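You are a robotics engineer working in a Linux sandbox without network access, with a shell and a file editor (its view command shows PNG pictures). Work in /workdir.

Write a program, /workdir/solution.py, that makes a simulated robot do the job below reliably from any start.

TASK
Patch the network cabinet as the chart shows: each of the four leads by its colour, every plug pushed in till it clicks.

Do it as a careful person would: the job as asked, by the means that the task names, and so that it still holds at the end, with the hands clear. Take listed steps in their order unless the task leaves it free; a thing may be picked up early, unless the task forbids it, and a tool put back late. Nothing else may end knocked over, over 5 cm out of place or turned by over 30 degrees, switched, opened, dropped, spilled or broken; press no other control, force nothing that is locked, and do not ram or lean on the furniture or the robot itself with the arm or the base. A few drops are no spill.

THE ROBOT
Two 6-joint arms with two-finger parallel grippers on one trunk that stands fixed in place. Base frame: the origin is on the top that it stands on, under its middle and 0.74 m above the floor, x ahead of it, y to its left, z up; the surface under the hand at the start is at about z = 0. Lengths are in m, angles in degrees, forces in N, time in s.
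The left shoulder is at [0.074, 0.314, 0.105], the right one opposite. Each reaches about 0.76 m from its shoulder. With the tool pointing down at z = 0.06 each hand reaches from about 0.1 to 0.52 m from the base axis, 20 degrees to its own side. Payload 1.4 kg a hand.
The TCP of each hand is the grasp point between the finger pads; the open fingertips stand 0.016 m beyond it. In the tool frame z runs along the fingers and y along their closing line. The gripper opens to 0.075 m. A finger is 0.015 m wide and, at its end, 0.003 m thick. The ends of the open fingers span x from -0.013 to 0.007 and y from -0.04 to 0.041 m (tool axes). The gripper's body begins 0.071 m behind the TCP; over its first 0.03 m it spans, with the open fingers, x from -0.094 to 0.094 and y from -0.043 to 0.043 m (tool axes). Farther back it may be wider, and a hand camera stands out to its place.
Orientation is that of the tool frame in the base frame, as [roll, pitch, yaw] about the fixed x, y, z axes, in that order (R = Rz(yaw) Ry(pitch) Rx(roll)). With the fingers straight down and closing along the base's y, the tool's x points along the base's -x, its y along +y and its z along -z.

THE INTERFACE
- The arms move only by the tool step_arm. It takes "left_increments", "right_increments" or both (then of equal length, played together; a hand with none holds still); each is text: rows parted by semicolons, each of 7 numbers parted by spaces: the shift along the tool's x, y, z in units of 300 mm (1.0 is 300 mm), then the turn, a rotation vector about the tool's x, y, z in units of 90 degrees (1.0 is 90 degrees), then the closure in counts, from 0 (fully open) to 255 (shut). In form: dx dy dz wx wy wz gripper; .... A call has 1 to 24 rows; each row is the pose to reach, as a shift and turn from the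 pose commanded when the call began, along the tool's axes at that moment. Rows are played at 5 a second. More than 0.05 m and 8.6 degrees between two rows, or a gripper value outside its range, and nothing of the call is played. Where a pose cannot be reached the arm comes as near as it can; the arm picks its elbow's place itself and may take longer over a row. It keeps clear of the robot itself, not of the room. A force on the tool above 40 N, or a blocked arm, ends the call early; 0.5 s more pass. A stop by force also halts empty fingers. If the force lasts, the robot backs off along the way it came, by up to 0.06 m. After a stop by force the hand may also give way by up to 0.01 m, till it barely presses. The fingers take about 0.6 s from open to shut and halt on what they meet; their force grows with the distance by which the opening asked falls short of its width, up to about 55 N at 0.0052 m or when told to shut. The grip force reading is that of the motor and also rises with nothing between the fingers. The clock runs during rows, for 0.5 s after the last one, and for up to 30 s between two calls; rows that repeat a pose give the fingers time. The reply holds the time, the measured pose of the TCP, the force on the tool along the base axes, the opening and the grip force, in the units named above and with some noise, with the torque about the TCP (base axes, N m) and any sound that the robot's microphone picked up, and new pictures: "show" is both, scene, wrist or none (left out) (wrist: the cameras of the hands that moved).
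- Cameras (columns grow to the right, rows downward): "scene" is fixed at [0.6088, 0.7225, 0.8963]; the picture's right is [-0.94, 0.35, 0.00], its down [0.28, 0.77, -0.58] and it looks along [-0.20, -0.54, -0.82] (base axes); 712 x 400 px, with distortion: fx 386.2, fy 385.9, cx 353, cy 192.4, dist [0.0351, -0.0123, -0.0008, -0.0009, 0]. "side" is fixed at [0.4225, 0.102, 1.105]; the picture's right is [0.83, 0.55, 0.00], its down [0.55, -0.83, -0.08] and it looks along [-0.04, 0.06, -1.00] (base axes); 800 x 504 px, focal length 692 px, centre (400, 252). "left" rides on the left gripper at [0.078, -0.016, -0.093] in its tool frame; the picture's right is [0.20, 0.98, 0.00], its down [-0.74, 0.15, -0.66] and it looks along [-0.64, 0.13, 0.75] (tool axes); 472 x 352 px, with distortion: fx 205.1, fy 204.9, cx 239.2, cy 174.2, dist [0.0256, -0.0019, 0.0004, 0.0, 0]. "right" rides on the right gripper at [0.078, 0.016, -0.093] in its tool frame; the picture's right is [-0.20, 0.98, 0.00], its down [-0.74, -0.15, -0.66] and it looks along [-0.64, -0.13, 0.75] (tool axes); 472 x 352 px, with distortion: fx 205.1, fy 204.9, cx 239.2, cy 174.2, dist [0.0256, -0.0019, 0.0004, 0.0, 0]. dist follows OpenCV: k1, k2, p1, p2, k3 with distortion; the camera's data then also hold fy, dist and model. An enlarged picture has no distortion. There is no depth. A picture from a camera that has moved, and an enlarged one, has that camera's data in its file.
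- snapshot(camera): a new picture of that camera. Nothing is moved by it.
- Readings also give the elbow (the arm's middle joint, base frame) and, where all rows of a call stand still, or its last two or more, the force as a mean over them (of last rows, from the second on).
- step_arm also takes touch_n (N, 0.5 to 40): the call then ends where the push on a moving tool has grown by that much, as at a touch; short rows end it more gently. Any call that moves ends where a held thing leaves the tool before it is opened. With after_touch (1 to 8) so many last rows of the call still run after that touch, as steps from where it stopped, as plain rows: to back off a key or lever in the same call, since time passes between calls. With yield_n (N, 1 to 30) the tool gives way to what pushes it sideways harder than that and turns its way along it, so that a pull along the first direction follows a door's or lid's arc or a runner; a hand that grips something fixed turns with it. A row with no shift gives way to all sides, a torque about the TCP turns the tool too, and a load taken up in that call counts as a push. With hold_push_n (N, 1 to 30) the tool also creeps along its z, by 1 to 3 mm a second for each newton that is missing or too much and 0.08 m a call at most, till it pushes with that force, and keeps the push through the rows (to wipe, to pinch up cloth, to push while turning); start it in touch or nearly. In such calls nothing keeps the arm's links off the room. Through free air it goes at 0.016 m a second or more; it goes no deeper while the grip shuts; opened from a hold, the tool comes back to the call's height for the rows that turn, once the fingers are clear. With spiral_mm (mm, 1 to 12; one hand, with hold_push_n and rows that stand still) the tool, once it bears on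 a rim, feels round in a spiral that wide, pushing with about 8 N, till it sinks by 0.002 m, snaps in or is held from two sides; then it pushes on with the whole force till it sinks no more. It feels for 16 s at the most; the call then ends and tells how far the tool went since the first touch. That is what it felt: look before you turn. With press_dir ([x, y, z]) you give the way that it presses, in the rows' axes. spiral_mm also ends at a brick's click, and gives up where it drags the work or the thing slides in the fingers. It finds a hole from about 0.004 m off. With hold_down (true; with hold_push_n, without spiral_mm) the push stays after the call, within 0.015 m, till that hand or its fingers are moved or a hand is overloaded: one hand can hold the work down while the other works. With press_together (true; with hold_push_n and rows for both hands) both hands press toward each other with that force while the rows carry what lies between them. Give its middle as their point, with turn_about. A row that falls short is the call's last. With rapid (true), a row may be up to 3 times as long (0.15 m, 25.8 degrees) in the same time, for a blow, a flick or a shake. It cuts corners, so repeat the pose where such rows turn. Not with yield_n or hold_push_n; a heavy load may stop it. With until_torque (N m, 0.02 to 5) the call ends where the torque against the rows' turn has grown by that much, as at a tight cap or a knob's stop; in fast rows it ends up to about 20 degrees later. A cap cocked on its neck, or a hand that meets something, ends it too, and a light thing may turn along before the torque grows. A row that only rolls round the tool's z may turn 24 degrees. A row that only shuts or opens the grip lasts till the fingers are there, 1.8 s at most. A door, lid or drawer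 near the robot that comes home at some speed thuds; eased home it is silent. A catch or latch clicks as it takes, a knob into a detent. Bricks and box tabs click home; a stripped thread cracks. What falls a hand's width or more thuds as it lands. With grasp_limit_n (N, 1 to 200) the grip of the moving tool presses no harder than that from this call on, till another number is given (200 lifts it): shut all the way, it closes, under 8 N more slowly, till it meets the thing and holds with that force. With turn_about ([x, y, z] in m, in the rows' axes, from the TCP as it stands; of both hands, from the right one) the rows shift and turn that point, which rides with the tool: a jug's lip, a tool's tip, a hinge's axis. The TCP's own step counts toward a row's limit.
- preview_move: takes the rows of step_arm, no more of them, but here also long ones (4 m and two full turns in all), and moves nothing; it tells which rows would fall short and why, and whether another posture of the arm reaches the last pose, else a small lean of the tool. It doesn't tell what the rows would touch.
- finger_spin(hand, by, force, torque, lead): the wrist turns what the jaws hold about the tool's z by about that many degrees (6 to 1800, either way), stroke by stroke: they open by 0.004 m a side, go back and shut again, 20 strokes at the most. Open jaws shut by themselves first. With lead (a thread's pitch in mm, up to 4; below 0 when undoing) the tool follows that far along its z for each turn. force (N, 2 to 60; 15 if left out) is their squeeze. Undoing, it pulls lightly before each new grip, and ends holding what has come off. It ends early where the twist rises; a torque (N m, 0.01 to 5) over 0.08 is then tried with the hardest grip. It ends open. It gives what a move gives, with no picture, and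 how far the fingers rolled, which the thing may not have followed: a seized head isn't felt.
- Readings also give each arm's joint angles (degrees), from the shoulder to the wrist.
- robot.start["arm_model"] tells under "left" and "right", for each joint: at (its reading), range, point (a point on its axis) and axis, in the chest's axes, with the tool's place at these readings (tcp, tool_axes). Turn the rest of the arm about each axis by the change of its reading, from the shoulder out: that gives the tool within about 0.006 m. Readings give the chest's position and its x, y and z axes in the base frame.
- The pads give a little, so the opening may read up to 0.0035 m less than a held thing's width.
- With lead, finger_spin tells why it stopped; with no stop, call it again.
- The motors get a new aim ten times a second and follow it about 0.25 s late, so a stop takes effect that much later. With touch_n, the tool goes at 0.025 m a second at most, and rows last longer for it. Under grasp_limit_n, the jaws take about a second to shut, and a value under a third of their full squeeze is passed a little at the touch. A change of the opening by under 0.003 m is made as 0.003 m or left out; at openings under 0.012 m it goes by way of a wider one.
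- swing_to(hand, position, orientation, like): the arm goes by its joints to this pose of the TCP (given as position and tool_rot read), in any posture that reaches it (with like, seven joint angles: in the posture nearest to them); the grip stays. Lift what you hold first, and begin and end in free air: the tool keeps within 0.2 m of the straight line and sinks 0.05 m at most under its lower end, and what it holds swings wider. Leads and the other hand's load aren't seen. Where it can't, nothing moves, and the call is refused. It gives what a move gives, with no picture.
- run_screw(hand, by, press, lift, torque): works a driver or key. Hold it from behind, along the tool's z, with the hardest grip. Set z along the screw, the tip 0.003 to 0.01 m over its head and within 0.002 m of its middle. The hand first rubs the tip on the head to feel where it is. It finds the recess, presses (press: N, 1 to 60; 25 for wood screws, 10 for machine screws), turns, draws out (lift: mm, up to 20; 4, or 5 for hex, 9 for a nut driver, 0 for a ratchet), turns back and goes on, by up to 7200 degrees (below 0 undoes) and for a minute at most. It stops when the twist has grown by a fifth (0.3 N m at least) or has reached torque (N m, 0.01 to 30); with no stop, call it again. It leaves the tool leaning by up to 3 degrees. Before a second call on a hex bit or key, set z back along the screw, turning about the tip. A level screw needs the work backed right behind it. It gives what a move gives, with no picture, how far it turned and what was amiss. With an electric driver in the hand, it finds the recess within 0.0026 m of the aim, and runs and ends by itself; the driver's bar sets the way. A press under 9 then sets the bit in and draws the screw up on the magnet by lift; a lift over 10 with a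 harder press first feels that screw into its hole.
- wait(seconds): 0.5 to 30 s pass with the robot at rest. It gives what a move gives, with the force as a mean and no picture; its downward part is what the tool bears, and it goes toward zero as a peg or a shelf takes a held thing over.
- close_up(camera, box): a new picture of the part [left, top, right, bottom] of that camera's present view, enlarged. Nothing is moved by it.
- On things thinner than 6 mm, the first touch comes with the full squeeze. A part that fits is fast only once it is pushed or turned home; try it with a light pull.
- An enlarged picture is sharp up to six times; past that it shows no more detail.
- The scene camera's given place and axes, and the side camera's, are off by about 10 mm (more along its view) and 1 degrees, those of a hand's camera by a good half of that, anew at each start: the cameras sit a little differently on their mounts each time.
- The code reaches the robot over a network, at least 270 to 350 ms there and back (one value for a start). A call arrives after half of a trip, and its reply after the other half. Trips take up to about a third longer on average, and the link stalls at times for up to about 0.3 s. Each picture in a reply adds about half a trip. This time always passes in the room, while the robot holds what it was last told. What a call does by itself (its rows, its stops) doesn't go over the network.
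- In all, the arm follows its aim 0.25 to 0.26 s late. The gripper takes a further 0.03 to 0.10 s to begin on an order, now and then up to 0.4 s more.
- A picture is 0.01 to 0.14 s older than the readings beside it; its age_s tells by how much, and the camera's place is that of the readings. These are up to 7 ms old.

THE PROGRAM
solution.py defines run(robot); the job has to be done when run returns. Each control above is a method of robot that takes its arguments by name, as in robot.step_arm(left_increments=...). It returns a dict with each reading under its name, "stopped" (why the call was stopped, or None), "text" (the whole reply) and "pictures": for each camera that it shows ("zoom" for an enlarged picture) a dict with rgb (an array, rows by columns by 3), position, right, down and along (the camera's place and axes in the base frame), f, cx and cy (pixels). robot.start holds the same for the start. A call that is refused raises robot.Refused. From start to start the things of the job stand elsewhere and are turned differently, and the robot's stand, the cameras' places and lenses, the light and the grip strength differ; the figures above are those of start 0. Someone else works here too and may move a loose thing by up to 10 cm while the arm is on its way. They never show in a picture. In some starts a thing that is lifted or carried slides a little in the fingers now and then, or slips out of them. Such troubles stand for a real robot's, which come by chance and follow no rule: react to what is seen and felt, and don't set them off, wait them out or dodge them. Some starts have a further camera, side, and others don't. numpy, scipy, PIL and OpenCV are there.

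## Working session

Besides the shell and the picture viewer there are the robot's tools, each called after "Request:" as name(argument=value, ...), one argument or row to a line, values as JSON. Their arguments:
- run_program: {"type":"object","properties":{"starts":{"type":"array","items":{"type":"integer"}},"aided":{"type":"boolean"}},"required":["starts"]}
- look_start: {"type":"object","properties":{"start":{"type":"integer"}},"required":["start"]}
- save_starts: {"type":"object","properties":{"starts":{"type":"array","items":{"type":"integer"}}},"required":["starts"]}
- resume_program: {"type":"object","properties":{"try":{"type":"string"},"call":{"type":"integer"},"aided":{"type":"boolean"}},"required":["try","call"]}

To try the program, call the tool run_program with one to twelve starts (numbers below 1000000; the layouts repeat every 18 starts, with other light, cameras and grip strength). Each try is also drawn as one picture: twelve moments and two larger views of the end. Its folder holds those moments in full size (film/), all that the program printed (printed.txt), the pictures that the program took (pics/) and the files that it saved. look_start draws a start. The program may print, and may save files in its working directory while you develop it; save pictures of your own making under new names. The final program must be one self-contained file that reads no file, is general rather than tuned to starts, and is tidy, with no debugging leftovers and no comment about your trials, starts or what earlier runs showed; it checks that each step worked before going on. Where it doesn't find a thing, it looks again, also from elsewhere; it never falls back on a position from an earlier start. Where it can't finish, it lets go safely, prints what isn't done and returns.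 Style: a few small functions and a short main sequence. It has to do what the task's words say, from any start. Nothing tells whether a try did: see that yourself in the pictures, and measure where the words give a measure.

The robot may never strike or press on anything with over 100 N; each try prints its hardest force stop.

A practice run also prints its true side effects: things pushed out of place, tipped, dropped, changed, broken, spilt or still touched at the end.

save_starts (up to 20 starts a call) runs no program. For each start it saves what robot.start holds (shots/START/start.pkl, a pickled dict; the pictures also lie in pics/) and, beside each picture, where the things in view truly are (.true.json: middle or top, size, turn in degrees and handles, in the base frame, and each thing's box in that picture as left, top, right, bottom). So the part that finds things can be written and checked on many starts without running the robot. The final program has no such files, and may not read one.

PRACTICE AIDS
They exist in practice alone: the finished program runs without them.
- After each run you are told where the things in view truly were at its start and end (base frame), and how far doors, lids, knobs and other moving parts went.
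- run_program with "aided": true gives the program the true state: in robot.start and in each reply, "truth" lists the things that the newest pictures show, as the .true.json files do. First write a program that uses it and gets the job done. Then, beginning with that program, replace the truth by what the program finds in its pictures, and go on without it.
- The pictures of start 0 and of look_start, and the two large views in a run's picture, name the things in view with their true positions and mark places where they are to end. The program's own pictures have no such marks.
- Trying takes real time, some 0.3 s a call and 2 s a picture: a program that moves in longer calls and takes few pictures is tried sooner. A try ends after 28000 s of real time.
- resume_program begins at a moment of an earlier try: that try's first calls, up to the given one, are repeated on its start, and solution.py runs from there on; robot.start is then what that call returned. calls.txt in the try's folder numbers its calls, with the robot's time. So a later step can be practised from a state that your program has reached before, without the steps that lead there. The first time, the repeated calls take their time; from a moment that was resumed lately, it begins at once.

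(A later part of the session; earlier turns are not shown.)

```bash
cd /workdir && cat src/i_handle.py src/j_plug_in.py
```

```text
# ------------------------------------------------------------------ taking a plug

LIGHT, FIRM = 4, 50  # grips: a plug can turn in the light one
OPEN = 28  # the fingers' gap around a plug


def pinching(point, axes):
    """The tool's pose with its pinch at a point."""
    return Pose(point - axes @ PINCH, axes)


class Grasp:
    """A way to take a lying plug. It is cheap with the camera over the nose, the hand about upright and room to spare."""

    def __init__(self, reverse, skew, lean, aside, hold, room):
        self.turn, self.lean, self.aside, (self.along, self.gap, cost), self.room = reverse + skew, lean, aside, hold, room
        self.awkward = reverse or self.along != HOLDS[0][0] or lean > 15  # it only serves to lay the plug anew
        self.cost = (cost + 35 * bool(self.awkward) + abs(lean) / 2 + max(lean, 0) / 2 + abs(aside)
                     + abs(skew) * (.4 + (OPEN - self.gap) / 10) + 10 * (3 - room))

    def pose(self, plug):
        facing = heading(plug.R[:, 0]) + self.turn
        return pinching(plug(self.along * X), rotation(self.aside * upright(0, 0, facing).R[:, 0]) @ tool_axes(facing, self.lean))

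    def fits(self, cell, pose):
        return cell.room(pose(finger_edges(self.gap))).min() > self.room and cell.allows(pose, -5) and cell.allows(pose + 25 * Z)

    def sweep(self, plug):
        """Points that the fingertips come down on and pass over."""
        return grid(Pose(plug(self.along * X), upright(0, 0, heading(plug.R[:, 0]) + self.turn).R), 7, self.gap / 2 + 4, 1)


HOLDS = ((-6, OPEN, 0), (-6, 21, 4), (8, OPEN, 4), (8, 21, 8), (20, 20, 16), (-21, 21, 12), (-21, 14, 20))  # place along the plug, gap, cost
GRASPS = [Grasp(*each) for each in product((0, 180), (0, -14, 14, -28, 28), (0, -10, 6, -22, 14, 26, 38), (0, -8, 8, -17, 17), HOLDS, (3, .5))]


def best_grasp(cell, plug):
    """The cheapest grasp that has room and that the arm can get to, with its cost; leads in the way and failures make it dearer."""
    covered, refused = litter(cell, plug), []

    def cost(grasp):
        tried = sum(np.exp(-(np.divide(grasp.pose(plug).apart(each), (10, 25)) ** 2).sum()) for each in cell.failed
                    if np.linalg.norm(each.p - plug.p) < 45)
        return grasp.cost + 250 * covered(grasp.sweep(plug)) + 30 * tried

    for grasp in sorted(GRASPS, key=cost):
        pose = grasp.pose(plug)
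        if len(refused) < 20 and all(pose.apart(each)[1] > 15 for each in refused) and grasp.fits(cell, pose):
            if cell.route([pose + 25 * Z, pose], LOW):
                return grasp, cost(grasp)
            refused.append(pose)
    return None, np.inf


def approach(cell, colour, plug, grasp):
    """Brings the open fingers over a plug. Gives the plug's pose as seen from there, and the grasp."""
    hand = cell.hand
    for attempt in range(5):
        last, pose, hand.closure = plug.p, grasp.pose(plug), closure_for(grasp.gap)
        hover = pose + 35 * Z if cell.allows(pose + 35 * Z) else pose + 25 * Z
        cell.travel(hover, CRUISE if hand.pose.apart(hover)[0] > 40 else 0)
        plug = next(plugs_in_sight(cell, colour, plug.p), None)
        if not plug:
            cell.failed.append(pose)
            raise Trouble('the plug is no longer where it was')
        cell.last_seen[colour] = plug.p
        grasp, cost = best_grasp(cell, plug)
        if not grasp:
            raise Trouble('the plug cannot be reached')
        if np.less(grasp.pose(plug).apart(pose), (9, 20)).all() or attempt > 1 and np.linalg.norm(plug.p - last) < 6:
            return plug, grasp
    raise Trouble('the plug does not stay where it is seen')


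def grip_at(hand, pose):
    hand.line(pose + 14 * Z)
    hand.settle(pose + 14 * Z, 1.2, 3)
    hand.push(12, 19)
    hand.line(hand.target + max(hand.pose.p[2] - hand.target.p[2], 0) * Z)
    if hand.pose.p[2] > pose.p[2] + 7:
        raise Trouble('the fingers do not get down to the plug')
    hand.grip(0, FIRM)


def by_edges(colour, gap):
    return gap > (12.3 if colour == 'black' else 14.7)


def take(cell, colour, plug, grasp):
    """Sets the fingers down around a plug, grips it and lifts it. One that lies on an edge is gripped again from aside."""
    hand, pose = cell.hand, grasp.pose(plug)
    cell.failed.append(pose)
    hand.closure = closure_for(grasp.gap)
    cell.travel(pose + 25 * Z, 0)
    grip_at(hand, pose)
    for aside in (20, -20, 13, -13):
        tilted = pinching(pose(PINCH), rotation(aside * level(pose.R[:, 0])) @ pose.R)
        if by_edges(colour, hand.gap) and not grasp.awkward and grasp.fits(cell, tilted):
            hand.grip(max(grasp.gap, 24))
            grip_at(hand, tilted)
    hand.line(hand.target + 20 * Z, 10)
    if not 3 < hand.gap < 19:
        raise Trouble('the fingers have missed the plug')
    hand.load = np.array([*FINGERTIPS, *pose.local(plug([33 * X, -24 * X]))])
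    cell.failed.pop()


def let_go(hand):
    hand.grip(OPEN)
    hand.load = FINGERTIPS
    hand.line(hand.target @ Pose(-35 * Z), 10)


def lay_down(cell, colour, axes, nose, height=8):
    """Lays the held plug beside the cabinet where it is easy to take. At the tool's `axes` its nose has the heading `nose`."""
    hand, last = cell.hand, cell.last_seen[colour]
    places = [cell.cabinet((u, v, 6)) for u in range(-300, 301, 20) for v in range(-240, 91, 30)]
    places = [place for place in places if np.linalg.norm(place - last) > 25 and not inside(cell.cabinet.local(place), TRAY, 55)]
    covered, options = litter(cell), []
    for place in places:
        cost = (np.linalg.norm(place - last) + 600 * covered(grid(Pose(place), 36, 36, 3))
                + sum(3 * max(np.linalg.norm(place - each) - 200, 0) for each in cell.sockets_with(colour)))
        options += [(cost + .5 * abs(turn), turn, place + (height - 6) * Z) for turn in range(-180, 180, 15)
                    if abs(wrap(nose + turn - cell.homeward(place))) < 70]
    for _, turn, place in sorted(options, key=lambda option: option[0]):
        goal, again = pinching(place, rotation(turn * Z) @ axes), pinching(place, tool_axes(nose + turn, 0))
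        if (hand.margin(again + 35 * Z) > 15 and cell.allows(again, 15) and cell.allows(goal, -5) and cell.allows(goal + 25 * Z)
                and cell.room(place) > 45 and cell.route([goal + 20 * Z, goal, goal @ Pose(-45 * Z), again, again + 60 * Z], LOW - 15)):
            cell.travel(goal + 20 * Z, LOW - 15)
            hand.push(12, 20)
            cell.last_seen[colour] = place
            break
    let_go(hand)


class Held:
    """The plug between the fingers: its pose in the tool's frame, as last seen."""

    def __init__(self, cell, colour, expected):
        self.cell, self.hand, self.colour = cell, cell.hand, colour
        self.measure(expected)

    def measure(self, expected):
        """Looks at the plug: here, or else over the bare table. A black one does not show against the cabinet."""
        cell, hand = self.cell, self.hand
        if hand.gap < 9 or by_edges(self.colour, hand.gap):
            raise Trouble('the plug is not flat between the fingers')
        self.rolled = self.colour != 'black' and hand.gap < 12.3  # gripped by its broad faces
        self.parts = plug_parts(self.colour, self.rolled)
        here = hand.target
        elsewhere = (pinching(cell.cabinet((u, v, 75)), here.R) for u in (-250, -200, 200, 250) for v in (20, -60, -140))
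        elsewhere = (pose for pose in sorted(elsewhere, key=lambda pose: here.apart(pose)[0])
                     if hand.target.apart(pose)[0] > 45 and cell.allows(pose, 10) and cell.route([pose], LOW))
        for attempt in range(3):
            camera, middle = (cell.cabinet.local(hand.pose(point)) for point in (hand.mount.p, (0, 0, 22)))
            behind = camera + (middle - camera) * np.outer(camera[2] - (0, FACE), 1 / (camera - middle)[2])
            if self.colour != 'black' or not inside(behind, TRAY, 15).any() or attempt == 2:
                self.pose = fit_held(hand.look(hand.pose((0, 0, 18)), 3.2), self.colour, self.parts, expected)
                if self.pose:
                    self.tip, self.angle = self.pose(self.parts[2][:, 0].max() * X), droop(self.pose)
                    hand.load = np.array([*FINGERTIPS, self.tip, self.pose(-24 * X)])
                    return
            cell.travel(next(elsewhere, here), LOW)
        raise Trouble('the plug does not sit well in the fingers')

    def tip_at(self, point, facing, tilt=0):
        """The tool's pose that has the plug's tip at a point and its nose `tilt` from straight down."""
        axes = tool_axes(facing, self.angle - tilt)
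        return Pose(point - axes @ self.tip, axes)


def choose_plug(cell, colour, name):
    """Looks for the free plugs of a lead until it sees one that can be taken; gives it and the grasp."""
    near = cell.last_seen.get(colour, cell.cabinet(socket_place(name) * (9, 0, 0)))
    anchors = cell.sockets_with(colour)
    for anchor in anchors:
        near = anchor + (near - anchor) * min(1, 190 / np.linalg.norm(near - anchor))
    for pose in viewpoints(cell, near):
        cell.travel(pose)
        choices = [(plug, *best_grasp(cell, plug)) for plug in islice(plugs_in_sight(cell, colour), 2 - len(anchors))]
        choices = sorted((each for each in choices if each[1]), key=lambda each: each[2] + np.linalg.norm(each[0].p - cell.cabinet.p) / 4)
        if choices:
            return choices[0][:2]
    raise Trouble('no free plug is to be seen that can be taken')


def fetch(cell, colour, name):
    """Finds a free plug of the lead and takes it. One that lies awkwardly is first laid anew."""
    for _ in range(4):
        plug, grasp = approach(cell, colour, *choose_plug(cell, colour, name))
        take(cell, colour, plug, grasp)
        if not grasp.awkward:
            return Held(cell, colour, droop(grasp.pose(plug).inverse() @ plug))
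        lay_down(cell, colour, grasp.pose(plug).R, heading(plug.R[:, 0]) + (grasp.turn + 90) % 180 - 90)
    raise Trouble('the plug keeps lying awkwardly')


# ------------------------------------------------------------------ plugging in

NOSE_DOWN = 30  # the largest angle between the fingers and a plug at which it is easy to push in
BESIDE = 15  # how far from a socket the tip is first set down
PROBES = ((0, 0), (3, 0), (-3, 0), (0, 3), (0, -3), (6, 0), (-6, 0))  # where it feels for the mouth


def turning_path(cell, held, u, lean, final):
    """Poses that dip the plug's tip behind the switch and draw it against the switch until the fingers are there too, and two
    that raise the hand again. They lie well beyond where the hand gets, since the wrist gives way."""
    def behind(distance, height, axes):
        return pinching(cell.cabinet((u, SWITCH[3] + distance, FACE + height)), axes)

    tilt = max(min(40, held.angle - 12), held.angle - lean)
    dipped = held.tip_at(cell.cabinet((u, SWITCH[3] + (8 if held.colour == 'black' else 6), FACE - 13)), cell.front, tilt)
    _, distance, height = cell.cabinet.local(dipped(PINCH)) - (0, SWITCH[3], FACE)
    leaning, end = dipped.R, tool_axes(cell.front, final)
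    return [behind(distance + 10, 38, leaning), behind(distance, min(max(height, 7), 11), leaning), behind(distance - 14, -2, leaning),
            behind(-12, -4, dipped.toward(Pose(R=end), .2).R), behind(-14, -3, end), behind(13, 2, end), behind(14, 48, end)]


def loosen(hand):
    """Eases the grip until a plug can turn in it."""
    for _ in range(3):
        hand.grip(0, LIGHT)
        if hand.squeeze < 10:
            return
        hand.grip(0, FIRM)


def plan_turning(cell, held):
    """A turning path on the side from which the plug has come, and its final lean."""
    side = np.sign(cell.cabinet.local(cell.last_seen[held.colour])[0])
    taken = np.array([SOCKETS[name][0] for name in cell.plugged])

    def cost(option):
        u, lean, final = option
        return abs(u - 90 * side) + 6 * (30 - abs(u - taken)).max(initial=0) + 200 * (u * side < -10) + 2 * final - 3 * lean

    for option in sorted(product(range(-110, 111, 10), (50, 43, 36), (-14, -4, 8)), key=cost):
        path = turning_path(cell, held, *option)
        if all(cell.allows(pose, -3) for pose in path) and cell.route([pose + -4 * cell.cabinet.R[:, 1] for pose in path], LOW):
            return path, option[2]
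    raise Trouble('there is no room to turn the plug')


def turn_nose_down(cell, held):
    """Turns the plug between the fingers until it points nearly along them."""
    hand = cell.hand
    for attempt in range(5):
        if held.angle < NOSE_DOWN + 4 * (attempt - 1):
            return
        if attempt == 4:
            raise Trouble('the plug cannot be turned nose down')
        path, final = plan_turning(cell, held)
        cell.travel(path[0], LOW)
        hand.settle(path[0], 1.5)
        loosen(hand)
        path = [pose + (hand.target.p - hand.pose.p) for pose in path]
        hand.trace(sum((straight(a, b, 4, 4) for a, b in zip([hand.target] + path[1:], path[1:5])), []))
        hand.grip(0, FIRM)
        hand.trace(straight(hand.target, path[5], 8) + straight(path[5], path[6], 12))
        held.measure(24 + .6 * final)


def pose_at_socket(cell, held, name, attempt):
    """A pose of the tool that has the plug's tip at the mouth of a socket, and from which the arm can push it in."""
    socket, side = cell.socket(name), 90 * np.sign(SOCKETS[name][0]) * (-1) ** attempt
    turns = side * np.array([0, 1, -1, 2, -2, 3, -3]) / 3 if name in ROUND else (side, -side) if held.rolled else (0,)
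    for tilt, turn in product((0, 6, -6, 12, -12), turns):
        pose = held.tip_at(socket, cell.front + turn, tilt)
        poses = [pose + (16 * Z - BESIDE * level(pose.R[:, 0])), pose + 12 * Z, pose + -12 * Z]
        if all(cell.allows(each, -8) for each in poses) and cell.route(poses, LOW):
            return pose
    raise Trouble('the socket is out of reach')


def dab(held, point):
    """Lowers the plug's tip on a point, making up for the soft joints on the way, and presses lightly. Gives where it gets."""
    hand = held.hand
    for height in (10, 6.5, 3.5):
        hand.line(hand.target + (point + height * Z - hand.pose(held.tip)))
    hand.push(8, 20)
    return hand.pose(held.tip)


def raise_tip(held, height):
    hand = held.hand
    slack = hand.target + (hand.pose(held.tip) - hand.target(held.tip))
    hand.trace(straight(hand.target, slack, 12) + straight(slack, slack + (height - slack(held.tip)[2]) * Z, 6))


def open_sockets(cell, view, names):
    """The pixels of those of these sockets that the view shows empty."""
    found = {name: find_socket(view, cell.cabinet, name, 6) for name in names if view.shows(cell.socket(name), 10)}
    return {name: pixel for name, pixel in found.items() if pixel is not None}


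def feel_for_socket(cell, held, name, ahead):
    """Sets the tip down beside a socket, so that the camera has both on one plane. Gives where the hand has to think the socket."""
    tip = dab(held, cell.socket(name) - BESIDE * ahead + 3 * Z)
    view = cell.hand.look()
    sockets = open_sockets(cell, view, set(SOCKETS) - set(cell.plugged))
    if sockets:
        correct(view, cell.cabinet, sockets)
    mouth = view.at_height(sockets.get(name, view.project(cell.socket(name))), FACE)
    return tip + (mouth - view.at_height(view.project(view.tool(held.tip)), FACE + .5)) * (1, 1, 0)


def press_home(hand, ahead):
    """Pushes a plug that stands in its socket until it clicks, rocking it if need be; tells whether it has."""
    for rock in (0 * Z, 10 * ahead, 5 * np.cross(Z, ahead), -10 * np.cross(Z, ahead), 5 * np.cross(Z, ahead) + 10 * ahead):
        if not hand.clicked and rock.any():
            hand.line(hand.target + (rock + 2 * Z), 4)
        if not hand.clicked:
            hand.push(33, 45 + (hand.target.p - hand.pose.p)[2])
    hand.ease()
    return hand.clicked


def insert(cell, held, name, attempt):
    """Finds the socket's mouth with the upright plug and pushes it in. Tells whether it has clicked."""
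    hand, pose = cell.hand, pose_at_socket(cell, held, name, attempt)
    ahead = level(pose.R[:, 0])
    cell.travel(pose + (16 * Z - BESIDE * ahead), LOW)
    mouth = feel_for_socket(cell, held, name, ahead)
    for forth, aside in PROBES:
        raise_tip(held, mouth[2] + 13)
        if dab(held, mouth + forth * ahead + aside * np.cross(Z, ahead))[2] < mouth[2] - 1.9:
            if press_home(hand, ahead):
                return True
            break
    raise_tip(held, mouth[2] + 20)
    return False
```

```bash
cd /workdir && cat src/y_main.py src/e_plug.py; cat dev/watch.py dev/hook.py dev/res.sh dev/restore.py
```

```text
# ------------------------------------------------------------------ the job

ORDER = ('green', 'red', 'yellow', 'black')  # from the middle of the cabinet outward


def attempted(step, *arguments):
    """Runs a step and tells whether it has worked."""
    try:
        step(*arguments)
    except Trouble as trouble:
        print('%s: %s' % (step.__name__, trouble))
        return False
    return True


def connect(cell, colour, name):
    """Puts a free plug of the lead into a socket."""
    held = fetch(cell, colour, name)
    for attempt in range(3):
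        turn_nose_down(cell, held)
        if insert(cell, held, name, attempt):
            cell.plugged[name] = colour
            return let_go(cell.hand)
        held.measure(held.angle)
    raise Trouble('the plug does not click in')


def free_hand(cell, colour):
    """Lays down what the fingers hold and lifts the hand clear."""
    hand = cell.hand
    attempted(hand.line, hand.target + 15 * Z, 8)
    if not (hand.closure == 255 and hand.gap > 3 and attempted(lay_down, cell, colour, tool_axes(0, -20), 0, 26)):
        attempted(let_go, hand)


def follow_cabinet(cell):
    """Looks at the cabinet and takes up its new place if it has been moved."""
    score, guess = guess_cabinet(cell.hand.look())
    view = cell.hand.look((guess if score > .5 else cell.cabinet).p + FACE * Z, 1.7)
    sockets = {name: pixel for name, pixel in find_sockets(view, guess, 15).items() if name not in cell.plugged} if score > .5 else {}
    if len(sockets) > 1:
        fit = least_squares(lambda x: np.r_[socket_errors(view, guess @ upright(*x), sockets, view.pose), x / 10], np.zeros(3))
        found = guess @ upright(*fit.x)
        if abs(fit.fun).max() < 2 and np.greater(found.apart(cell.cabinet), (5, 2)).any():
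            cell.cabinet = found
    return view


def inspect(cell):
    """Draws the arm back, looks at the cabinet and forgets the plugs that are no longer in their sockets."""
    cell.travel(next(viewpoints(cell, cell.cabinet.p), cell.hand.target))
    view = follow_cabinet(cell)
    for name, colour in list(cell.plugged.items()):
        _, shade, hidden = sight(view, colour, .41)
        body = grid(Pose(cell.socket(name) + 16 * Z, view.pose.R), 6, 8, 1)
        seen = view.sample((~hidden).astype(np.float32), body)
        if seen.mean() > .3 and np.average(view.sample(shade, body), weights=seen) < .25:
            del cell.plugged[name]


def run(robot):
    try:
        cell, plan = survey(robot)
    except Trouble as trouble:
        return print('No lead is patched: %s.' % trouble)
    wanted = {name: colour for colour in ORDER for name in plan[colour]}
    for _ in range(3):
        for name, _ in product(wanted, range(3)):
            if name not in cell.plugged and not attempted(connect, cell, wanted[name], name):
                free_hand(cell, wanted[name])
                attempted(inspect, cell)
        attempted(inspect, cell)
        if cell.plugged == wanted:
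            return print('All four leads are patched.')
    print('Not done:', ', '.join('%s plug in %s' % (colour, name) for name, colour in wanted.items() if name not in cell.plugged))


# ------------------------------------------------------------------ seeing a plug
# A plug's frame is at the middle of its body, with x toward the nose and y across its width.

def ring(x, radius):
    return np.array([(x, radius * np.cos(a), radius * np.sin(a)) for a in np.radians(np.arange(0, 360, 30))])


CABLE = np.vstack([ring(-23, 3), ring(-45, 12)])  # where the cable may run


def plug_parts(colour, rolled=False):
    """Corners of a plug's body, of the sleeve behind it and of its nose."""
    half, bevel = ((14, 6, 6), 1.4) if colour == 'black' else ((14, 7, 6), .8)
    body = np.vstack([block(-1, 1, -1, 1, -1, 1) * (half + bevel * (axis - 1)) for axis in (X, Y, Z)])
    nose = np.vstack([block(14, 25.5, -6, 6, -4, 4), block(27, 27, -6, 6, -2.5, 2.5)])
    pin = np.vstack([ring(14, 2.6), ring(22.5, 2.6), ring(24, 1.5)])
    parts = body, np.vstack([ring(-14, 4), ring(-24, 2.8)]), pin if colour == 'black' else nose
    return [part[:, [0, 2, 1]] if rolled else part for part in parts]


def outside(corners, pixels):
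    """How far the pixels lie outside the convex outline of the corners; below 0 they are inside."""
    hull = corners[cv2.convexHull(corners.astype(np.float32), returnPoints=False).ravel()]
    normals = (np.roll(hull, -1, axis=0) - hull)[:, ::-1] * (1, -1)
    normals /= np.linalg.norm(normals, axis=1, keepdims=True) + 1e-9
    return (pixels @ normals.T - (hull * normals).sum(axis=1)).max(axis=1)


class Patch:
    """The pixels of a view around a plug, with how much each is of the lead's colour."""

    def __init__(self, view, shade, hidden, parts, plug, blur):
        self.view, self.parts = view, parts
        scale = view.f / max(view.pose.local(plug.p)[2], 50)
        self.blur = max(blur * scale, .7)
        step = max(int(self.blur), 1)
        corners = view.project(plug(np.vstack(parts)))
        low, high = (np.clip(edge, 0, view.size).astype(int) for edge in (corners.min(0) - 12 * scale, corners.max(0) + 12 * scale))
        pixels = np.mgrid[low[0]:high[0]:step, low[1]:high[1]:step].reshape(2, -1).T
        body, sleeve = (outside(view.project(plug(part)), pixels) for part in parts[:2])
        cable = outside(view.project(plug(CABLE)), pixels)
        keep = (np.minimum(body, sleeve) < 2 * scale + 2 * self.blur) & (cable > self.blur) & ~hidden[pixels[:, 1], pixels[:, 0]]
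        self.pixels = pixels[keep]
        seen, free = (cv2.GaussianBlur(each.astype(np.float32), (0, 0), self.blur) for each in (shade * ~hidden, ~hidden))
        self.shade = (seen / (free + 1e-6))[self.pixels[:, 1], self.pixels[:, 0]]
        self.area = (step / scale) ** 2

    def misfit(self, plug):
        """For each pixel, by how much its colour differs from that of a plug at this pose; weighted by its area."""
        body, sleeve, nose = (.5 - .5 * np.tanh(.85 * outside(self.view.project(plug(part)), self.pixels) / self.blur)
                              for part in self.parts)
        in_front = np.clip(plug.local(self.view.pose.p)[0] - 14, 0, 1)
        return (np.maximum(body, sleeve) * (1 - in_front * nose) - self.shade) * self.area ** .5


def fit_plug(sights, parts, plug, spread, blurs=(4, 2, 1, .4), also=lambda plug: []):
    """Fits a plug's pose to (view, colour map, hidden mask) triples; `spread` is how unsure its shifts and turns are.

    Gives the pose, the area that the colour does not match, and the area seen.
    """
    x, spread = np.zeros(6), np.asarray(spread, float)

    def moved(x):
        return plug @ Pose(x[:3] * spread[:3], rotation(x[3:] * spread[3:]))

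    for blur in blurs:
        patches = [Patch(*sight, parts, moved(x), blur) for sight in sights]
        x = least_squares(lambda x: np.concatenate([*(patch.misfit(moved(x)) for patch in patches), .5 * x, also(moved(x))]),
                          x, ftol=1e-3, max_nfev=15).x
    return (moved(x), sum((patch.misfit(moved(x)) ** 2).sum() for patch in patches),
            sum(len(patch.pixels) * patch.area for patch in patches))


def grown(mask, radius):
    return cv2.distanceTransform((~mask).astype(np.uint8), cv2.DIST_L2, 3) <= radius


def sight(view, colour, darkest=.5):
    """The view, its colour map, and the mask of where a plug is hidden by the fingers or by other leads."""
    rgb, shade = cv2.blur(balanced(view), (3, 3)), colour_map(view, colour)
    light = rgb.max(axis=2)
    others = np.max([colour_map(view, each) for each in COLOURS if each not in (colour, 'black')], axis=0) > .6
    if colour == 'black':
        gloss = cv2.getStructuringElement(cv2.MORPH_ELLIPSE, (13, 13) if view.f > 300 else (3, 3))
        shade = cv2.morphologyEx(np.clip((darkest - light - np.maximum(rgb[..., 2] - rgb[..., 0] - .04, 0)) / .16, 0, 1), cv2.MORPH_CLOSE, gloss)
    dark = view.gripper() & (light < .45) | (light < .3) & (shade < .9) & (colour != 'black')
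    return view, shade, view.gripper(False) | dark | grown(others & (shade < .5), 1 + view.f // 300)


def edge_strength(view, shades, point, across):
    """How sharp a step the picture has at the line from point - across to point + across."""
    line = view.project(np.linspace(point - across, point + across, 24))
    normal = unit(line[-1] - line[0])[::-1] * (1, -1) * view.f / 550
    pixels = (line + np.array([-3, -1, 1, 3])[:, None, None] * normal).astype(np.float32)
    a, b, c, d = cv2.remap(shades, pixels[..., 0], pixels[..., 1], cv2.INTER_LINEAR).mean(axis=1)
    return max(np.linalg.norm(c - b) - min(np.linalg.norm(b - a), np.linalg.norm(d - c)), 0)


def tilted_to_edges(view, plug, parts, span):
    """Turns the plug about its upper front edge until its upper rear edge and its nose's end fit; gives how well, and the pose."""
    body, _, nose = parts
    up = np.sign(plug.local(view.pose.p)[2])
    top, ahead = up * (body[:, 2].max() - .3), view.project(plug(X)) - view.project(plug.p)
    end = nose[(view.project(plug(nose * (1, 0, 1))) @ ahead).argmax()]
    edges = ((-13.7, 0, top), body[:, 1].max() - 2), (end * (1, 0, 1), max(abs(end[1]) - 1, 1))
    hinge, shades = Pose((13.7, 0, top)), np.log(view.rgb.astype(np.float32) + 15)
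    poses = [plug @ hinge @ Pose(R=rotation(turn * Y)) @ hinge.inverse() for turn in np.arange(-span, span + .1, .5)]
    strengths = np.array([[edge_strength(view, shades, pose(point), half * pose.R[:, 1]) for point, half in edges] for pose in poses])
    scores = cv2.GaussianBlur(np.tanh(strengths / .5) @ [[1], [.7]], (1, 0), 0, sigmaY=3)
    return scores.max(), poses[scores.argmax()]


def droop(pose):
    """The angle of a plug in the tool's frame, from the fingers' direction toward the camera's side."""
    return heading(pose.R[[2, 0], 0])


def fit_held(view, colour, parts, expected):
    """The pose in the tool's frame of the plug between the fingers, or None. Its droop is likely near the expected one."""
    sights, spread, fits = [sight(view, colour)], np.array([6, .5, 6, .7, .15, .7]), []
    trust = 20 if colour == 'black' else 40  # in the colour, as against the edges

    def off_pads(plug):
        return [.3 * plug.local(view.tool(PADS))[2]]

    for angle in range(0, 113, 14):
        start = view.tool @ Pose(PADS, rotation((angle - 90) * Y)) @ Pose(7 * X)
        plug, wrong, area = fit_plug(sights, parts, start, spread, (4, 1.5, .5), off_pads)
        score, plug = tilted_to_edges(view, plug, parts, 9)
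        surprise = min(((droop(view.tool.inverse() @ plug) - expected) / 30) ** 2, .6) + off_pads(plug)[0] ** 2 / 16
        fits.append((score - trust * wrong / (area + 1) - surprise - (area < 100), plug))
    plug = fit_plug(sights, parts, max(fits, key=lambda fit: fit[0])[1], spread, (1, .4), off_pads)[0]
    plug, wrong, area = fit_plug(sights, parts, tilted_to_edges(view, plug, parts, 5)[1], spread, (.6, .3), off_pads)
    return view.tool.inverse() @ tilted_to_edges(view, plug, parts, 8)[1] if area > 100 and wrong < .04 * area else None
# ---- logs the truth beside the program's beliefs (aided runs); never feeds it back
NOTES = open('notes.txt', 'w'); W = {}
def note(*a):
    NOTES.write(' '.join([str(W['spy'].n)] + [str(x) for x in a]) + '\n'); NOTES.flush()
def fixed_shot(at=None, zoom=1, cam=None):
    r = W['spy']; pics = r.start['pictures']; cam = cam or ('side' if 'side' in pics else 'scene'); c = pics[cam]
    if at is None: return r.snapshot(camera=cam)
    size = np.array(c['rgb'].shape[1::-1]); l = camera_pose(c).local(at); m = np.array([c['cx'], c['cy']]) + c['f'] * l[:2] / l[2]
    k = np.clip(m - size / zoom / 2, 0, size - size / zoom)
    return r.close_up(camera=cam, box=[float(v) for v in (*k, *k + size / zoom)])
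def true_near(point, colour):
    """the true plug nearest to a point, in the cabinet's frame"""
    cell = W['cell']; ts = [t for t in W.get('truth') or [] if t['name'] == colour + ' plug']
    if not ts: return None
    t = min(ts, key=lambda t: np.linalg.norm(W['T'].local(np.array(t['centre']) * 1e3) - cell.cabinet.local(point)))
    return W['T'].local(np.array(t['centre']) * 1e3).round().astype(int), t['tilt'], int(wrap(t['yaw'] - 90 - heading(-W['T'].R[:, 1])))
def watch(name, after, owner=None):
    space = owner.__dict__ if owner else globals(); f = space[name]
    def g(*a, **k):
        out = f(*a, **k); after(out, *a, **k); return out
    g.__name__ = name; setattr(owner, name, g) if owner else space.__setitem__(name, g)
def _survey(out, robot):
    W['cell'] = out[0]; W['cab'] = out[0].cabinet; t = [t for t in robot.start.get('truth') or [] if t['name'] == 'network cabinet']
    W['T'] = upright(t[0]['centre'][0] * 1e3, t[0]['centre'][1] * 1e3, t[0]['yaw']) if t else None
    h = out[0].hand; c = out[0]; pickle.dump((h.offsets, h.mount.p, h.mount.R, c.cabinet.p, c.cabinet.R, h.base.p, h.base.R), open('cal.pkl', 'wb'))
    pickle.dump((h.side, c.chart.p, c.chart.R, out[1]), open('cell.pkl', 'wb'))
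    note('survey', h.side, 'PLAN WRONG' * (out[1] != {'yellow': ('LINE IN', 'UPLINK'), 'green': ('BEDROOM', '1'), 'red': ('WALL PAD', '2'), 'black': ('DC OUT', 'POWER')}))
watch('survey', _survey)
def _look(out, hand, *a, **k): W['truth'] = W['spy'].last.get('truth')
watch('look', _look, Hand)
def said(p): c = W['cell']; return '%s az %d' % (c.cabinet.local(p.p).round().astype(int), wrap(heading(p.R[:, 0]) - c.front))
watch('approach', lambda o, cell, colour, *a: note(' grasp', said(o[0]), 'cost %d' % o[1].cost, *([o[1].turn, o[1].lean, o[1].aside, o[1].along, o[1].gap] if o[1].cost else []), '| true', true_near(o[0].p, colour)))
watch('lay_down', lambda o, cell, colour, *a: note(' laid', cell.cabinet.local(cell.last_seen[colour]).round()))
def _measure(o, held, *a):
    h = held.hand; W['held'] = held; t = true_near(h.pose(held.pose.p), held.colour)
    lean = np.degrees(np.arcsin(-unit(h.pose.R[:, 0] * (1, 1, 0)) @ h.pose.R[:, 2]))
    note('  held', held.pose.p, '%.0f' % held.angle, 'R' * held.rolled, *(('| %.0f%+d' % (lean, t[1]), 'err', (W['cell'].cabinet.local(h.pose(held.pose(1.5 * X))) - t[0]).round()) if t else ()))
watch('measure', _measure, Held)
def _feel(o, cell, held, name, ahead):
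    W['mouth'] = o; W['F'] = np.column_stack([ahead, np.cross(Z, ahead), Z]); note('  mouth', (o - cell.socket(name)) @ W['F'], 'lean %.0f' % np.degrees(np.arcsin(-ahead @ cell.hand.pose.R[:, 2])))
watch('feel_for_socket', _feel)
watch('pose_at_socket', lambda *a: W.pop('mouth', 0))
watch('dab', lambda o, held, p: 'mouth' in W and note('  dab', (o - W['mouth']) @ W['F']))
watch('press_home', lambda o, hand, *a, **k: note('  press', ((hand.pose(W['held'].tip) - W['mouth']) @ W['F']).round(), 'SNAP' * hand.clicked))
_connect = connect
def connect(cell, colour, name):
    note(colour, name); W['n'] = W.get('n', 0) + 1; assert W['n'] < 15
    _connect(cell, colour, name)
watch('inspect', lambda o, cell: note('inspect', len(cell.plugged), *(['MOVED', W['cab'].local(cell.cabinet.p)] if cell.cabinet is not W['cab'] else [])))
watch('choose_plug', lambda o, cell, *a: fixed_shot(cell.cabinet.p, 1.4))
def print(*a): note('!!', *a)
_run = run
def run(robot):
    W['spy'] = Spy(robot)
    try: _run(W['spy'])
    except Exception: note('CRASH', ''.join(traceback.format_exc().splitlines(True)[-7:])[-700:])
# ---- development hooks
import pickle, time, traceback
np.set_printoptions(suppress=True, precision=1, linewidth=250)
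class Spy:
    def __init__(s, robot):
        s.r = robot; s.start = robot.start; s.Refused = robot.Refused; s.n = 0; s.k = 0; s.last = robot.start; s.f = open('log.pkl', 'wb')
        pickle.dump(('start', {}, robot.start), s.f)
    def __getattr__(s, name):
        def call(**kw):
            o = getattr(s.r, name)(**kw); s.n += 1; s.last = o
            if s.f.tell() > 30e6: s.f.close(); s.k += 1; s.f = open('log%02d.pkl' % s.k, 'wb')
            pickle.dump((name, kw, o), s.f); s.f.flush()
            return o
        return call
#!/bin/bash
# res.sh run call "{'BEDROOM':'green'}" [extra python]
cd /workdir; cat > dev/x0.py <<EOT
def survey(robot): return restore(robot, '$1', $2, $3)
$4
EOT
dev/mk.sh dev/hook.py dev/watch.py dev/restore.py dev/x0.py
def restore(robot, run, upto, plugged=None):
    """the cell as it was at a call of an earlier run"""
    import types
    if hasattr(robot, 'r'): open('parent', 'w').write(run)
    G = {}; exec(open('/workdir/dev/logs.py').read(), G); L = G['calls'](run, upto)
    side, cp2, cR2, plan = pickle.load(open(f'/workdir/runs/{run}/cell.pkl', 'rb'))
    h = Hand(types.SimpleNamespace(start=L[0][2]), side); h.robot = robot
    for n, k, o in L[1:]:
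        if side + '_position' in o: h.read(o)
        if n == 'swing_to' and k['hand'] == side: a = k['orientation']; h.aim = Pose(np.array(k['position']) * 1e3, rotation(a[2] * Z) @ rotation(a[1] * Y) @ rotation(a[0] * X))
        if side + '_increments' in k and n == 'step_arm':
            r = np.array(k[side + '_increments'].split(';')[-1].split(), float); h.closure = int(r[6]); h.aim = h.aim @ Pose(r[:3] * 300, rotation(r[3:6] * 90))
            if o['stopped'] or 'out of reach' in o['text']: h.aim = h.reading
            elif 'hold_push_n' in k: h.aim = h.reading + -max(h.force[2], 0) / 1.2 * Z
    h.adrift = True
    h.offsets, mp, mR, cp, cR, bp, bR = pickle.load(open(f'/workdir/runs/{run}/cal.pkl', 'rb')); h.mount = Pose(mp, mR); h.base = Pose(bp, bR)
    cell = Cell(h, Pose(cp, cR)); cell.chart = Pose(cp2, cR2); cell.plugged = dict(plugged or {})
    robot.start = L[0][2]; _survey((cell, plan), robot)
    return cell, plan
```

```bash
cd /workdir && cat src/c_cabinet.py src/d_calibrate.py; ls runs | tail -12; cat tmp/at.py tmp/pv.py tmp/nt.sh tmp/l.sh tmp/ed.py; nproc; free -g
```

```text
# ------------------------------------------------------------------ seeing the cabinet

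FACE = 42  # height of the boxes' tops
TRAY, SWITCH, PANEL, SUPPLY = (-150, 150, -95, 95), (-120, 120, -78, -14), (-137, 53, 18, 82), (66, 138, 18, 82)
SOCKETS = {'UPLINK': (-90, -40), '1': (-35, -40), '2': (20, -40), 'POWER': (85, -40), 'LINE IN': (-112, 45),
           'LIVING': (-66, 45), 'BEDROOM': (-20, 45), 'WALL PAD': (26, 45), 'DC OUT': (100, 45)}
ROUND = ('POWER', 'DC OUT')


def socket_place(name):
    return np.array([*SOCKETS[name], FACE], float)


def balanced(view):
    """The picture with the table's grey brought to (1, 1, 1)."""
    rgb = view.rgb.astype(np.float32)
    light = rgb.min(axis=2)
    grey = (light > .6 * np.percentile(light, 90)) & (light > .75 * rgb.max(axis=2))
    return rgb / (np.median(rgb[grey], axis=0) if grey.any() else 200)


def blueness(rgb):
    red, green, blue = np.moveaxis(rgb, -1, 0)
    return np.clip(np.minimum(blue - red, 2 * (blue - green)) / (blue + red + .1) / .25 - .2, 0, 1)


def inside(points, box, margin=0):
    x, y = points[..., 0], points[..., 1]
    return (x > box[0] - margin) & (x < box[1] + margin) & (y > box[2] - margin) & (y < box[3] + margin)


def guess_cabinet(view):
    """Where the pattern of the three boxes fits the picture best, as (score, the cabinet's frame)."""
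    step, rgb = 5, balanced(view)
    points = grid(Pose((*SHOULDER[view.hand.side][:2] + (250, 0), FACE)), 400, 450, step)
    blue = view.sample(blueness(rgb), points)
    dark = view.sample(np.clip(1.6 - 2 * rgb.max(axis=2), 0, 1) * (1 - blueness(rgb)), points)
    white = view.sample(np.clip(4 * rgb.min(axis=2) - 2.6, 0, 1), points)
    best = (0, None)
    for yaw in range(-180, 0, 4):
        spots = upright(0, 0, yaw).local(grid(Pose(), 180, 180, step))
        switch, panel, supply = (inside(spots, box).astype(np.float32) for box in (SWITCH, PANEL, SUPPLY))
        around = inside(spots, (-150, 150, -125, 100)) & ~inside(spots, (-125, 125, -100, -10))
        score = (cv2.filter2D(blue, -1, (switch - 1.5 * around).astype(np.float32)) + .3 * cv2.filter2D(white, -1, panel)
                 + .3 * cv2.filter2D(dark, -1, supply)) / switch.sum()
        row, column = np.unravel_index(score.argmax(), score.shape)
        if score.max() > best[0]:
            best = (score.max(), upright(*points[row, column, :2], yaw))
    return best


def socket_contrast(view, points, step, is_round):
    """For each of a grid's points: how much darker a socket there is than its rim, in the mean and on its worst side."""
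    grey = view.sample(np.log(view.rgb.mean(axis=2, dtype=np.float32) + 20), points)
    x, y, _ = np.moveaxis(grid(Pose(), 9, 7, step), -1, 0)
    across = abs(x) - abs(y) - (0 if is_round else 2)
    out = np.hypot(x, y) - 3.1 if is_round else np.maximum(abs(x) - 6.5, abs(y) - 4.5)
    edge = out * np.exp(-.5 * (out / max(.6, step)) ** 2)
    sides = []
    for part in ((across > 0) & (x > 0), (across > 0) & (x < 0), (across <= 0) & (y > 0), (across <= 0) & (y < 0)):
        rim, hole = np.maximum(edge * part, 0), np.maximum(-edge * part, 0)
        sides.append(cv2.filter2D(grey, -1, (rim / rim.sum() - hole / hole.sum()).astype(np.float32)))
    seen = cv2.erode(view.shows(points).astype(np.uint8), np.ones(x.shape, np.uint8))
    return np.mean(sides, axis=0) * seen, np.min(sides, axis=0) * seen


def peak(score):
    """Row and column of a map's highest point, between the samples."""
    row, column = np.unravel_index(score[1:-1, 1:-1].argmax(), np.subtract(score.shape, 2))
    lines = score[row:row + 3, column + 1], score[row + 1, column:column + 3]
    return np.array([row, column]) + 1 + [np.clip((a - c) / min(2 * (a - 2 * b + c), -1e-9), -1, 1) for a, b, c in lines]


def find_socket(view, cabinet, name, radius, shift=(0, 0, 0)):
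    """The pixel of a socket's middle, looked for within `radius` of where it should be, or None."""
    step = .25
    frame = Pose(cabinet(socket_place(name) + shift), cabinet.R)
    points = grid(frame, radius + 9, radius + 9, step)
    mean, worst = socket_contrast(view, points, step, name in ROUND)
    near = np.linalg.norm(points - frame.p, axis=-1) < radius
    spot = peak(np.where(near, mean + worst, 0))
    row, column = np.round(spot).astype(int)
    if worst[row, column] < max(.04, .35 * mean[row, column]) or not near[row - 1:row + 2, column - 1:column + 2].all():
        return None
    spot = peak(mean[row - 3:row + 4, column - 3:column + 4]) + (row - 3, column - 3)
    return view.project(points[0, 0] + step * frame.R[:, :2] @ spot[::-1])


def find_sockets(view, cabinet, search):
    """Pixels of the sockets by name; the whole pattern may lie up to `search` from where it should."""
    points = grid(cabinet @ Pose(FACE * Z), 150 + search, 80 + search, 1)
    maps = [np.clip(socket_contrast(view, points, 1, kind)[1], 0, .25) for kind in (False, True)]
    maps = [cv2.GaussianBlur(cv2.dilate(each, np.ones((5, 5), np.uint8)), (0, 0), 1.5) for each in maps]
    places, best = np.array([socket_place(name) - FACE * Z for name in SOCKETS]), (-1, None)
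    for yaw in np.linspace(-.25, .25, 9) * search:
        for scale in 1 + np.linspace(-.003, .003, 7) * search:
            for squeeze in 1 + np.linspace(-.003, .003, 3) * search:
                moved = np.round(places * (scale, scale * squeeze, 0) @ rotation(yaw * Z).T).astype(int)
                total = sum(maps[name in ROUND][80 + v:81 + v + 2 * search, 150 + u:151 + u + 2 * search]
                            for name, (u, v, _) in zip(SOCKETS, moved))
                if total.max() > best[0]:
                    row, column = np.unravel_index(total.argmax(), total.shape)
                    best = (total.max(), moved + (column - search, row - search, 0) - places)
    found = {name: find_socket(view, cabinet, name, 5, shift) for name, shift in zip(SOCKETS, best[1])}
    return {name: pixel for name, pixel in found.items() if pixel is not None}


def socket_errors(view, cabinet, sockets, pose):
    places = cabinet([socket_place(name) for name in sockets])
    return (view.project(places, pose) - list(sockets.values())).ravel()


def agreeing(view, cabinet, sockets):
    """Those of the found sockets that fit one pose of the camera, and the cabinet's frame as they show it."""
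    while len(sockets) >= 5:
        def misfit(x):
            return np.r_[socket_errors(view, cabinet, sockets, view.pose @ Pose(x[:3], rotation(x[3:]))), x / np.repeat([60, 10], 3)]
        fit = least_squares(misfit, np.zeros(6))
        errors = np.linalg.norm(fit.fun[:-6].reshape(-1, 2), axis=1)
        if errors.max() < .5 + view.f / 1000:
            return sockets, view.pose @ (view.pose @ Pose(fit.x[:3], rotation(fit.x[3:]))).inverse() @ cabinet
        sockets = {name: pixel for (name, pixel), error in zip(sockets.items(), errors) if error < errors.max()}
    return {}, None


def match_sockets(view, cabinet, search):
    """The pixels of five or more sockets by name, or nothing."""
    for radius in (search, 4):
        sockets, cabinet = agreeing(view, cabinet, find_sockets(view, cabinet, radius)) if cabinet else ({}, None)
    return sockets
# ------------------------------------------------------------------ calibration

def fingertip(views, point):
    """The pixel of the finger's end near a point of the tool, from views with the same opening."""
    size, fine = 30, 4
    near = views[0].project(point, views[0].hand.mount)
    bright = np.max([view.rgb.max(axis=2) for view in views], axis=0)
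    patch = cv2.getRectSubPix(bright, (2 * size + 1,) * 2, tuple(near), patchType=cv2.CV_32F)
    patch = cv2.resize(patch, None, fx=fine, fy=fine, interpolation=cv2.INTER_CUBIC)
    dark, light = np.percentile(patch, [3, 70])
    parts = cv2.connectedComponents((patch < .55 * dark + .45 * light).astype(np.uint8))[1]
    rows, columns = np.nonzero(parts == np.bincount(parts[-1], parts[-1] > 0).argmax())
    end = rows < rows.min() + 4 * fine
    return near + (np.array([columns[end].mean(), rows[end].mean()]) + .5) / fine - .5 - size


def fingertips(views):
    """Points of the tool and their pixels: the ends of the open fingers and of the shut ones."""
    opened, shut = [view for view in views if view.gap > 72], [view for view in views if view.gap < 3]
    seen = [(opened, (2.8, -40.5, 14.5)), (opened, (2.8, 40.5, 14.5)), (shut, (2.8, 0, 14.5))]
    return [(point, fingertip(group, point)) for group, point in seen if group]


def calibrate(hand, cabinet, sightings, tips=()):
    """Fits the joints' offsets, the camera's seat, the arm's seat and the cabinet's place to the sockets and fingertips seen.

    Gives the cabinet's frame and the largest error, in pixels, that is left at a fingertip.
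    """
    spread = np.r_[1, 1, 1, 4, 1.5, 3, 8, 8, 8, .6, .6, .6, .6, .6, 8, 100, 100, 100, np.full(6 * len(sightings), .2)]
    shoulder = Pose(SHOULDER[hand.side])

    def adopt(x):
        hand.offsets, hand.mount = x[:6], hand.given_mount @ Pose(x[6:9], rotation(x[9:12]))
        hand.base = shoulder @ Pose(x[14] * Z, rotation((*x[12:14], 0))) @ shoulder.inverse()
        for (view, _), play in zip(sightings, x[18:].reshape(-1, 6)):
            view.play = play
            view.place()
        return cabinet @ upright(*x[15:18])

    def misfit(x):
        frame = adopt(x)
        errors = [hand.views[0].project(point, hand.mount) - pixel for point, pixel in tips]
        errors += [socket_errors(view, frame, sockets, view.pose) for view, sockets in sightings]
        return np.r_[np.concatenate(errors) / .2, x / spread]

    rough = least_squares(misfit, np.zeros(len(spread)), loss='soft_l1')
    fit = least_squares(misfit, rough.x, loss='cauchy', f_scale=2)
    return adopt(fit.x), .2 * abs(fit.fun[:2 * len(tips)]).max(initial=0)


def correct(view, cabinet, sockets):
    """Corrects a view's pose for the play in the joints, by the sockets that it shows."""
    def misfit(play):
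        pose = view.hand.tool_at(view.q + play) @ view.hand.mount
        return np.r_[socket_errors(view, cabinet, sockets, pose) / (.1 + view.f / 2000), play / .3]

    view.play = least_squares(misfit, np.zeros(6), loss='soft_l1').x
    view.place()


# ------------------------------------------------------------------ the chart

COLOURS = ('yellow', 'green', 'red', 'black')
BOARD = Pose(R=rotation(62 * X))  # the chart's face; the chart's frame is at the middle of its lower edge


def on_chart(points):
    """Where the chart draws these points of the cabinet, in the chart's frame."""
    return BOARD(np.asarray(points, float) * (1.3, 1.3, 0) + (0, 129, 0))


def colour_map(view, colour):
    """How much each pixel is of a lead's colour, from 0 to 1."""
    red, green, blue = np.moveaxis(balanced(view), -1, 0)
    top = np.maximum(np.maximum(red, green), blue)
    if colour == 'black':
        return np.clip((.37 - top - np.maximum(blue - red - .04, 0)) / .14, 0, 1)
    lead = {'yellow': np.minimum(red, green) - blue - 2 * np.maximum(abs(red - green) - .2 * top, 0),
            'green': 1.4 * (green - np.maximum(red, blue)), 'red': red - 1.3 * np.maximum(green, blue) + .15 * top}[colour]
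    return np.clip((lead / (top + .15) - .15) / .22, 0, 1)


def find_chart(views, cabinet):
    """The chart's frame, from the blue and the dark field of its drawing, and how well they fit."""
    spots = grid(Pose(), 150, 96, 12).reshape(-1, 3)
    weights = np.array([inside(spots, SWITCH) - .7 * ~inside(spots, SWITCH, 4), .6 * inside(spots, SUPPLY) - .3 * (
        inside(spots, SUPPLY, 16) & ~inside(spots, SUPPLY, 4))])
    maps = []
    for view in views:
        free = ~view.gripper() & ~view.covered([cabinet(block(*TRAY, 0, FACE))])
        blue, dark = blueness(balanced(view)), np.clip(2.1 - 4 * balanced(view).max(axis=2), 0, 1)
        maps.append([cv2.GaussianBlur(each * free, (0, 0), 1.5) for each in (blue, dark * (1 - blue))])

    def best_of(places):
        points = np.array([(cabinet @ upright(*place))(on_chart(spots)) for place in places])
        scores = sum(view.sample(each, points) @ weight for view, pair in zip(views, maps) for each, weight in zip(pair, weights))
        return places[scores.argmax()], scores.max() / inside(spots, SWITCH).sum()

    place, score = best_of(np.mgrid[-300:301:20, 90:370:15, -45:46:7.5].reshape(3, -1).T)
    place, score = best_of(place + np.mgrid[-18:19:3, -15:16:3, -7.5:8:1.5].reshape(3, -1).T)
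    return cabinet @ upright(*place), score


def read_chart(views, chart):
    """The sockets that the chart joins for each colour, as (back row, front row), or None where it is not plain."""
    dot = (np.linalg.norm(grid(Pose(), 6, 6, 1), axis=-1) <= 6).astype(np.float32)
    plan = {}
    for colour in COLOURS:
        shades = [(view, colour_map(view, colour) * ~view.gripper()) for view in views]
        for row in (1, -1):
            names = [name for name in SOCKETS if SOCKETS[name][1] * row > 0 and (name in ROUND) == (colour == 'black')]
            spots = {name: chart(on_chart(grid(Pose(socket_place(name)), 24, 28, 1))) for name in names}
            scores = sorted((max(cv2.filter2D(view.sample(shade, spots[name]), -1, dot / dot.sum())[6:-6, 6:-6].max()
                                 for view, shade in shades), name) for name in names)
            if len(names) > 1 and scores[-1][0] < max(.4, 1.25 * scores[-2][0]):
                return None
            plan[colour] = (*plan.get(colour, ()), scores[-1][1])
    return plan if len(set(sum(plan.values(), ()))) == 8 else None
038_start1
039_start1
040_start13
040_start3
040_start7
040_start8
041_start19
041_start22
041_start24
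041_start27
041_start28
041_start29
"""the program's state at a call of a run, offline; previews say yes"""
exec(open('/workdir/dev/off.py').read());exec(open('/workdir/dev/restore.py').read())
def _survey(*a): pass
class Fake:
    Refused=KeyError
    def preview_move(s,**k): return {'text':''}
def at(run,call,plugged=None):
    cell,plan=restore(Fake(),run,call,plugged);L=calls(run,call);h=cell.hand;h.adrift=False
    views=[(i,View(h,list(o['pictures'].values())[0])) for i,(n,k,o) in enumerate(L[:call+1]) if k.get('camera')==h.side and i>call-14]
    return cell,views
"""pv.py run cols width call... : the pictures of these calls (nearest earlier call with a picture; f: fixed camera; +: next later)"""
import sys;sys.path[:0]=['/workdir/dev','/workdir/tmp']
from logs import calls;from mont import mont;import cv2,numpy as np
ims=[];run=sys.argv[1]
for a in sys.argv[4:]:
    if a.startswith('0') and '_' in a: run=a;continue
    fixed='f' in a;i=int(a.rstrip('f+'));L=calls(run,i+60)
    while not(isinstance(L[i][2],dict) and L[i][2].get('pictures') and (L[i][1].get('camera') in('side','scene'))==fixed): i+=1 if '+' in a else -1
    im=np.ascontiguousarray(list(L[i][2]['pictures'].values())[0]['rgb'][...,::-1]);cv2.putText(im,str(i),(3,18),0,.7,(255,0,255),2);ims.append(im)
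mont(ims,'/workdir/tmp/m.png',int(sys.argv[2]),int(sys.argv[3]))
#!/bin/bash
# nt.sh run [from [to]] : compact notes, one line for each attempt
awk -v a=${2:-0} -v b=${3:-99999} '$1+0>=a && $1+0<=b' /workdir/runs/$1/notes.txt | sed -E 's/array\(//; s/\]\), /] /; s/,//g; s/ +/ /g; s/\[ /[/g; s/ \]/]/g; s/\. / /g; s/\.\]/]/g; s/[()]//g; s/connect: //; s/^[0-9]+ (dab|press|mouth)/\1/' | { if [ -z "$V" ]; then sed -E 's/ err .*//; s/held \[[^]]*\]/held/; s/ \| /|/; s/\|true.*//; s/ cost 0//'; else cat; fi; } | cut -c1-150 | awk '/^[0-9]+ (green|red|yellow|black|inspect) /{printf "\n"} {printf "%s; ", $0} END{print ""}'
#!/bin/bash
python /workdir/tmp/lg.py $@ | sed -E 's/ +/ /g; s/\[ /[/g'
def edit(name, *pairs):
    path='/workdir/'+(name if '/' in name else 'src/'+name+'.py');s=open(path).read()
    for a,b in zip(pairs[::2],pairs[1::2]):
        if isinstance(a,tuple):
            i=s.index(a[0]);j=s.index(a[1],i+1) if a[1] else len(s);s=s[:i]+b+s[j:]
        else:
            assert s.count(a)==1,(name,s.count(a),a);s=s.replace(a,b)
    open(path,'w').write(s)
2
               total        used        free      shared  buff/cache   available
Mem:               3           0           3           0           0           3
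Swap:              0           0           0
```

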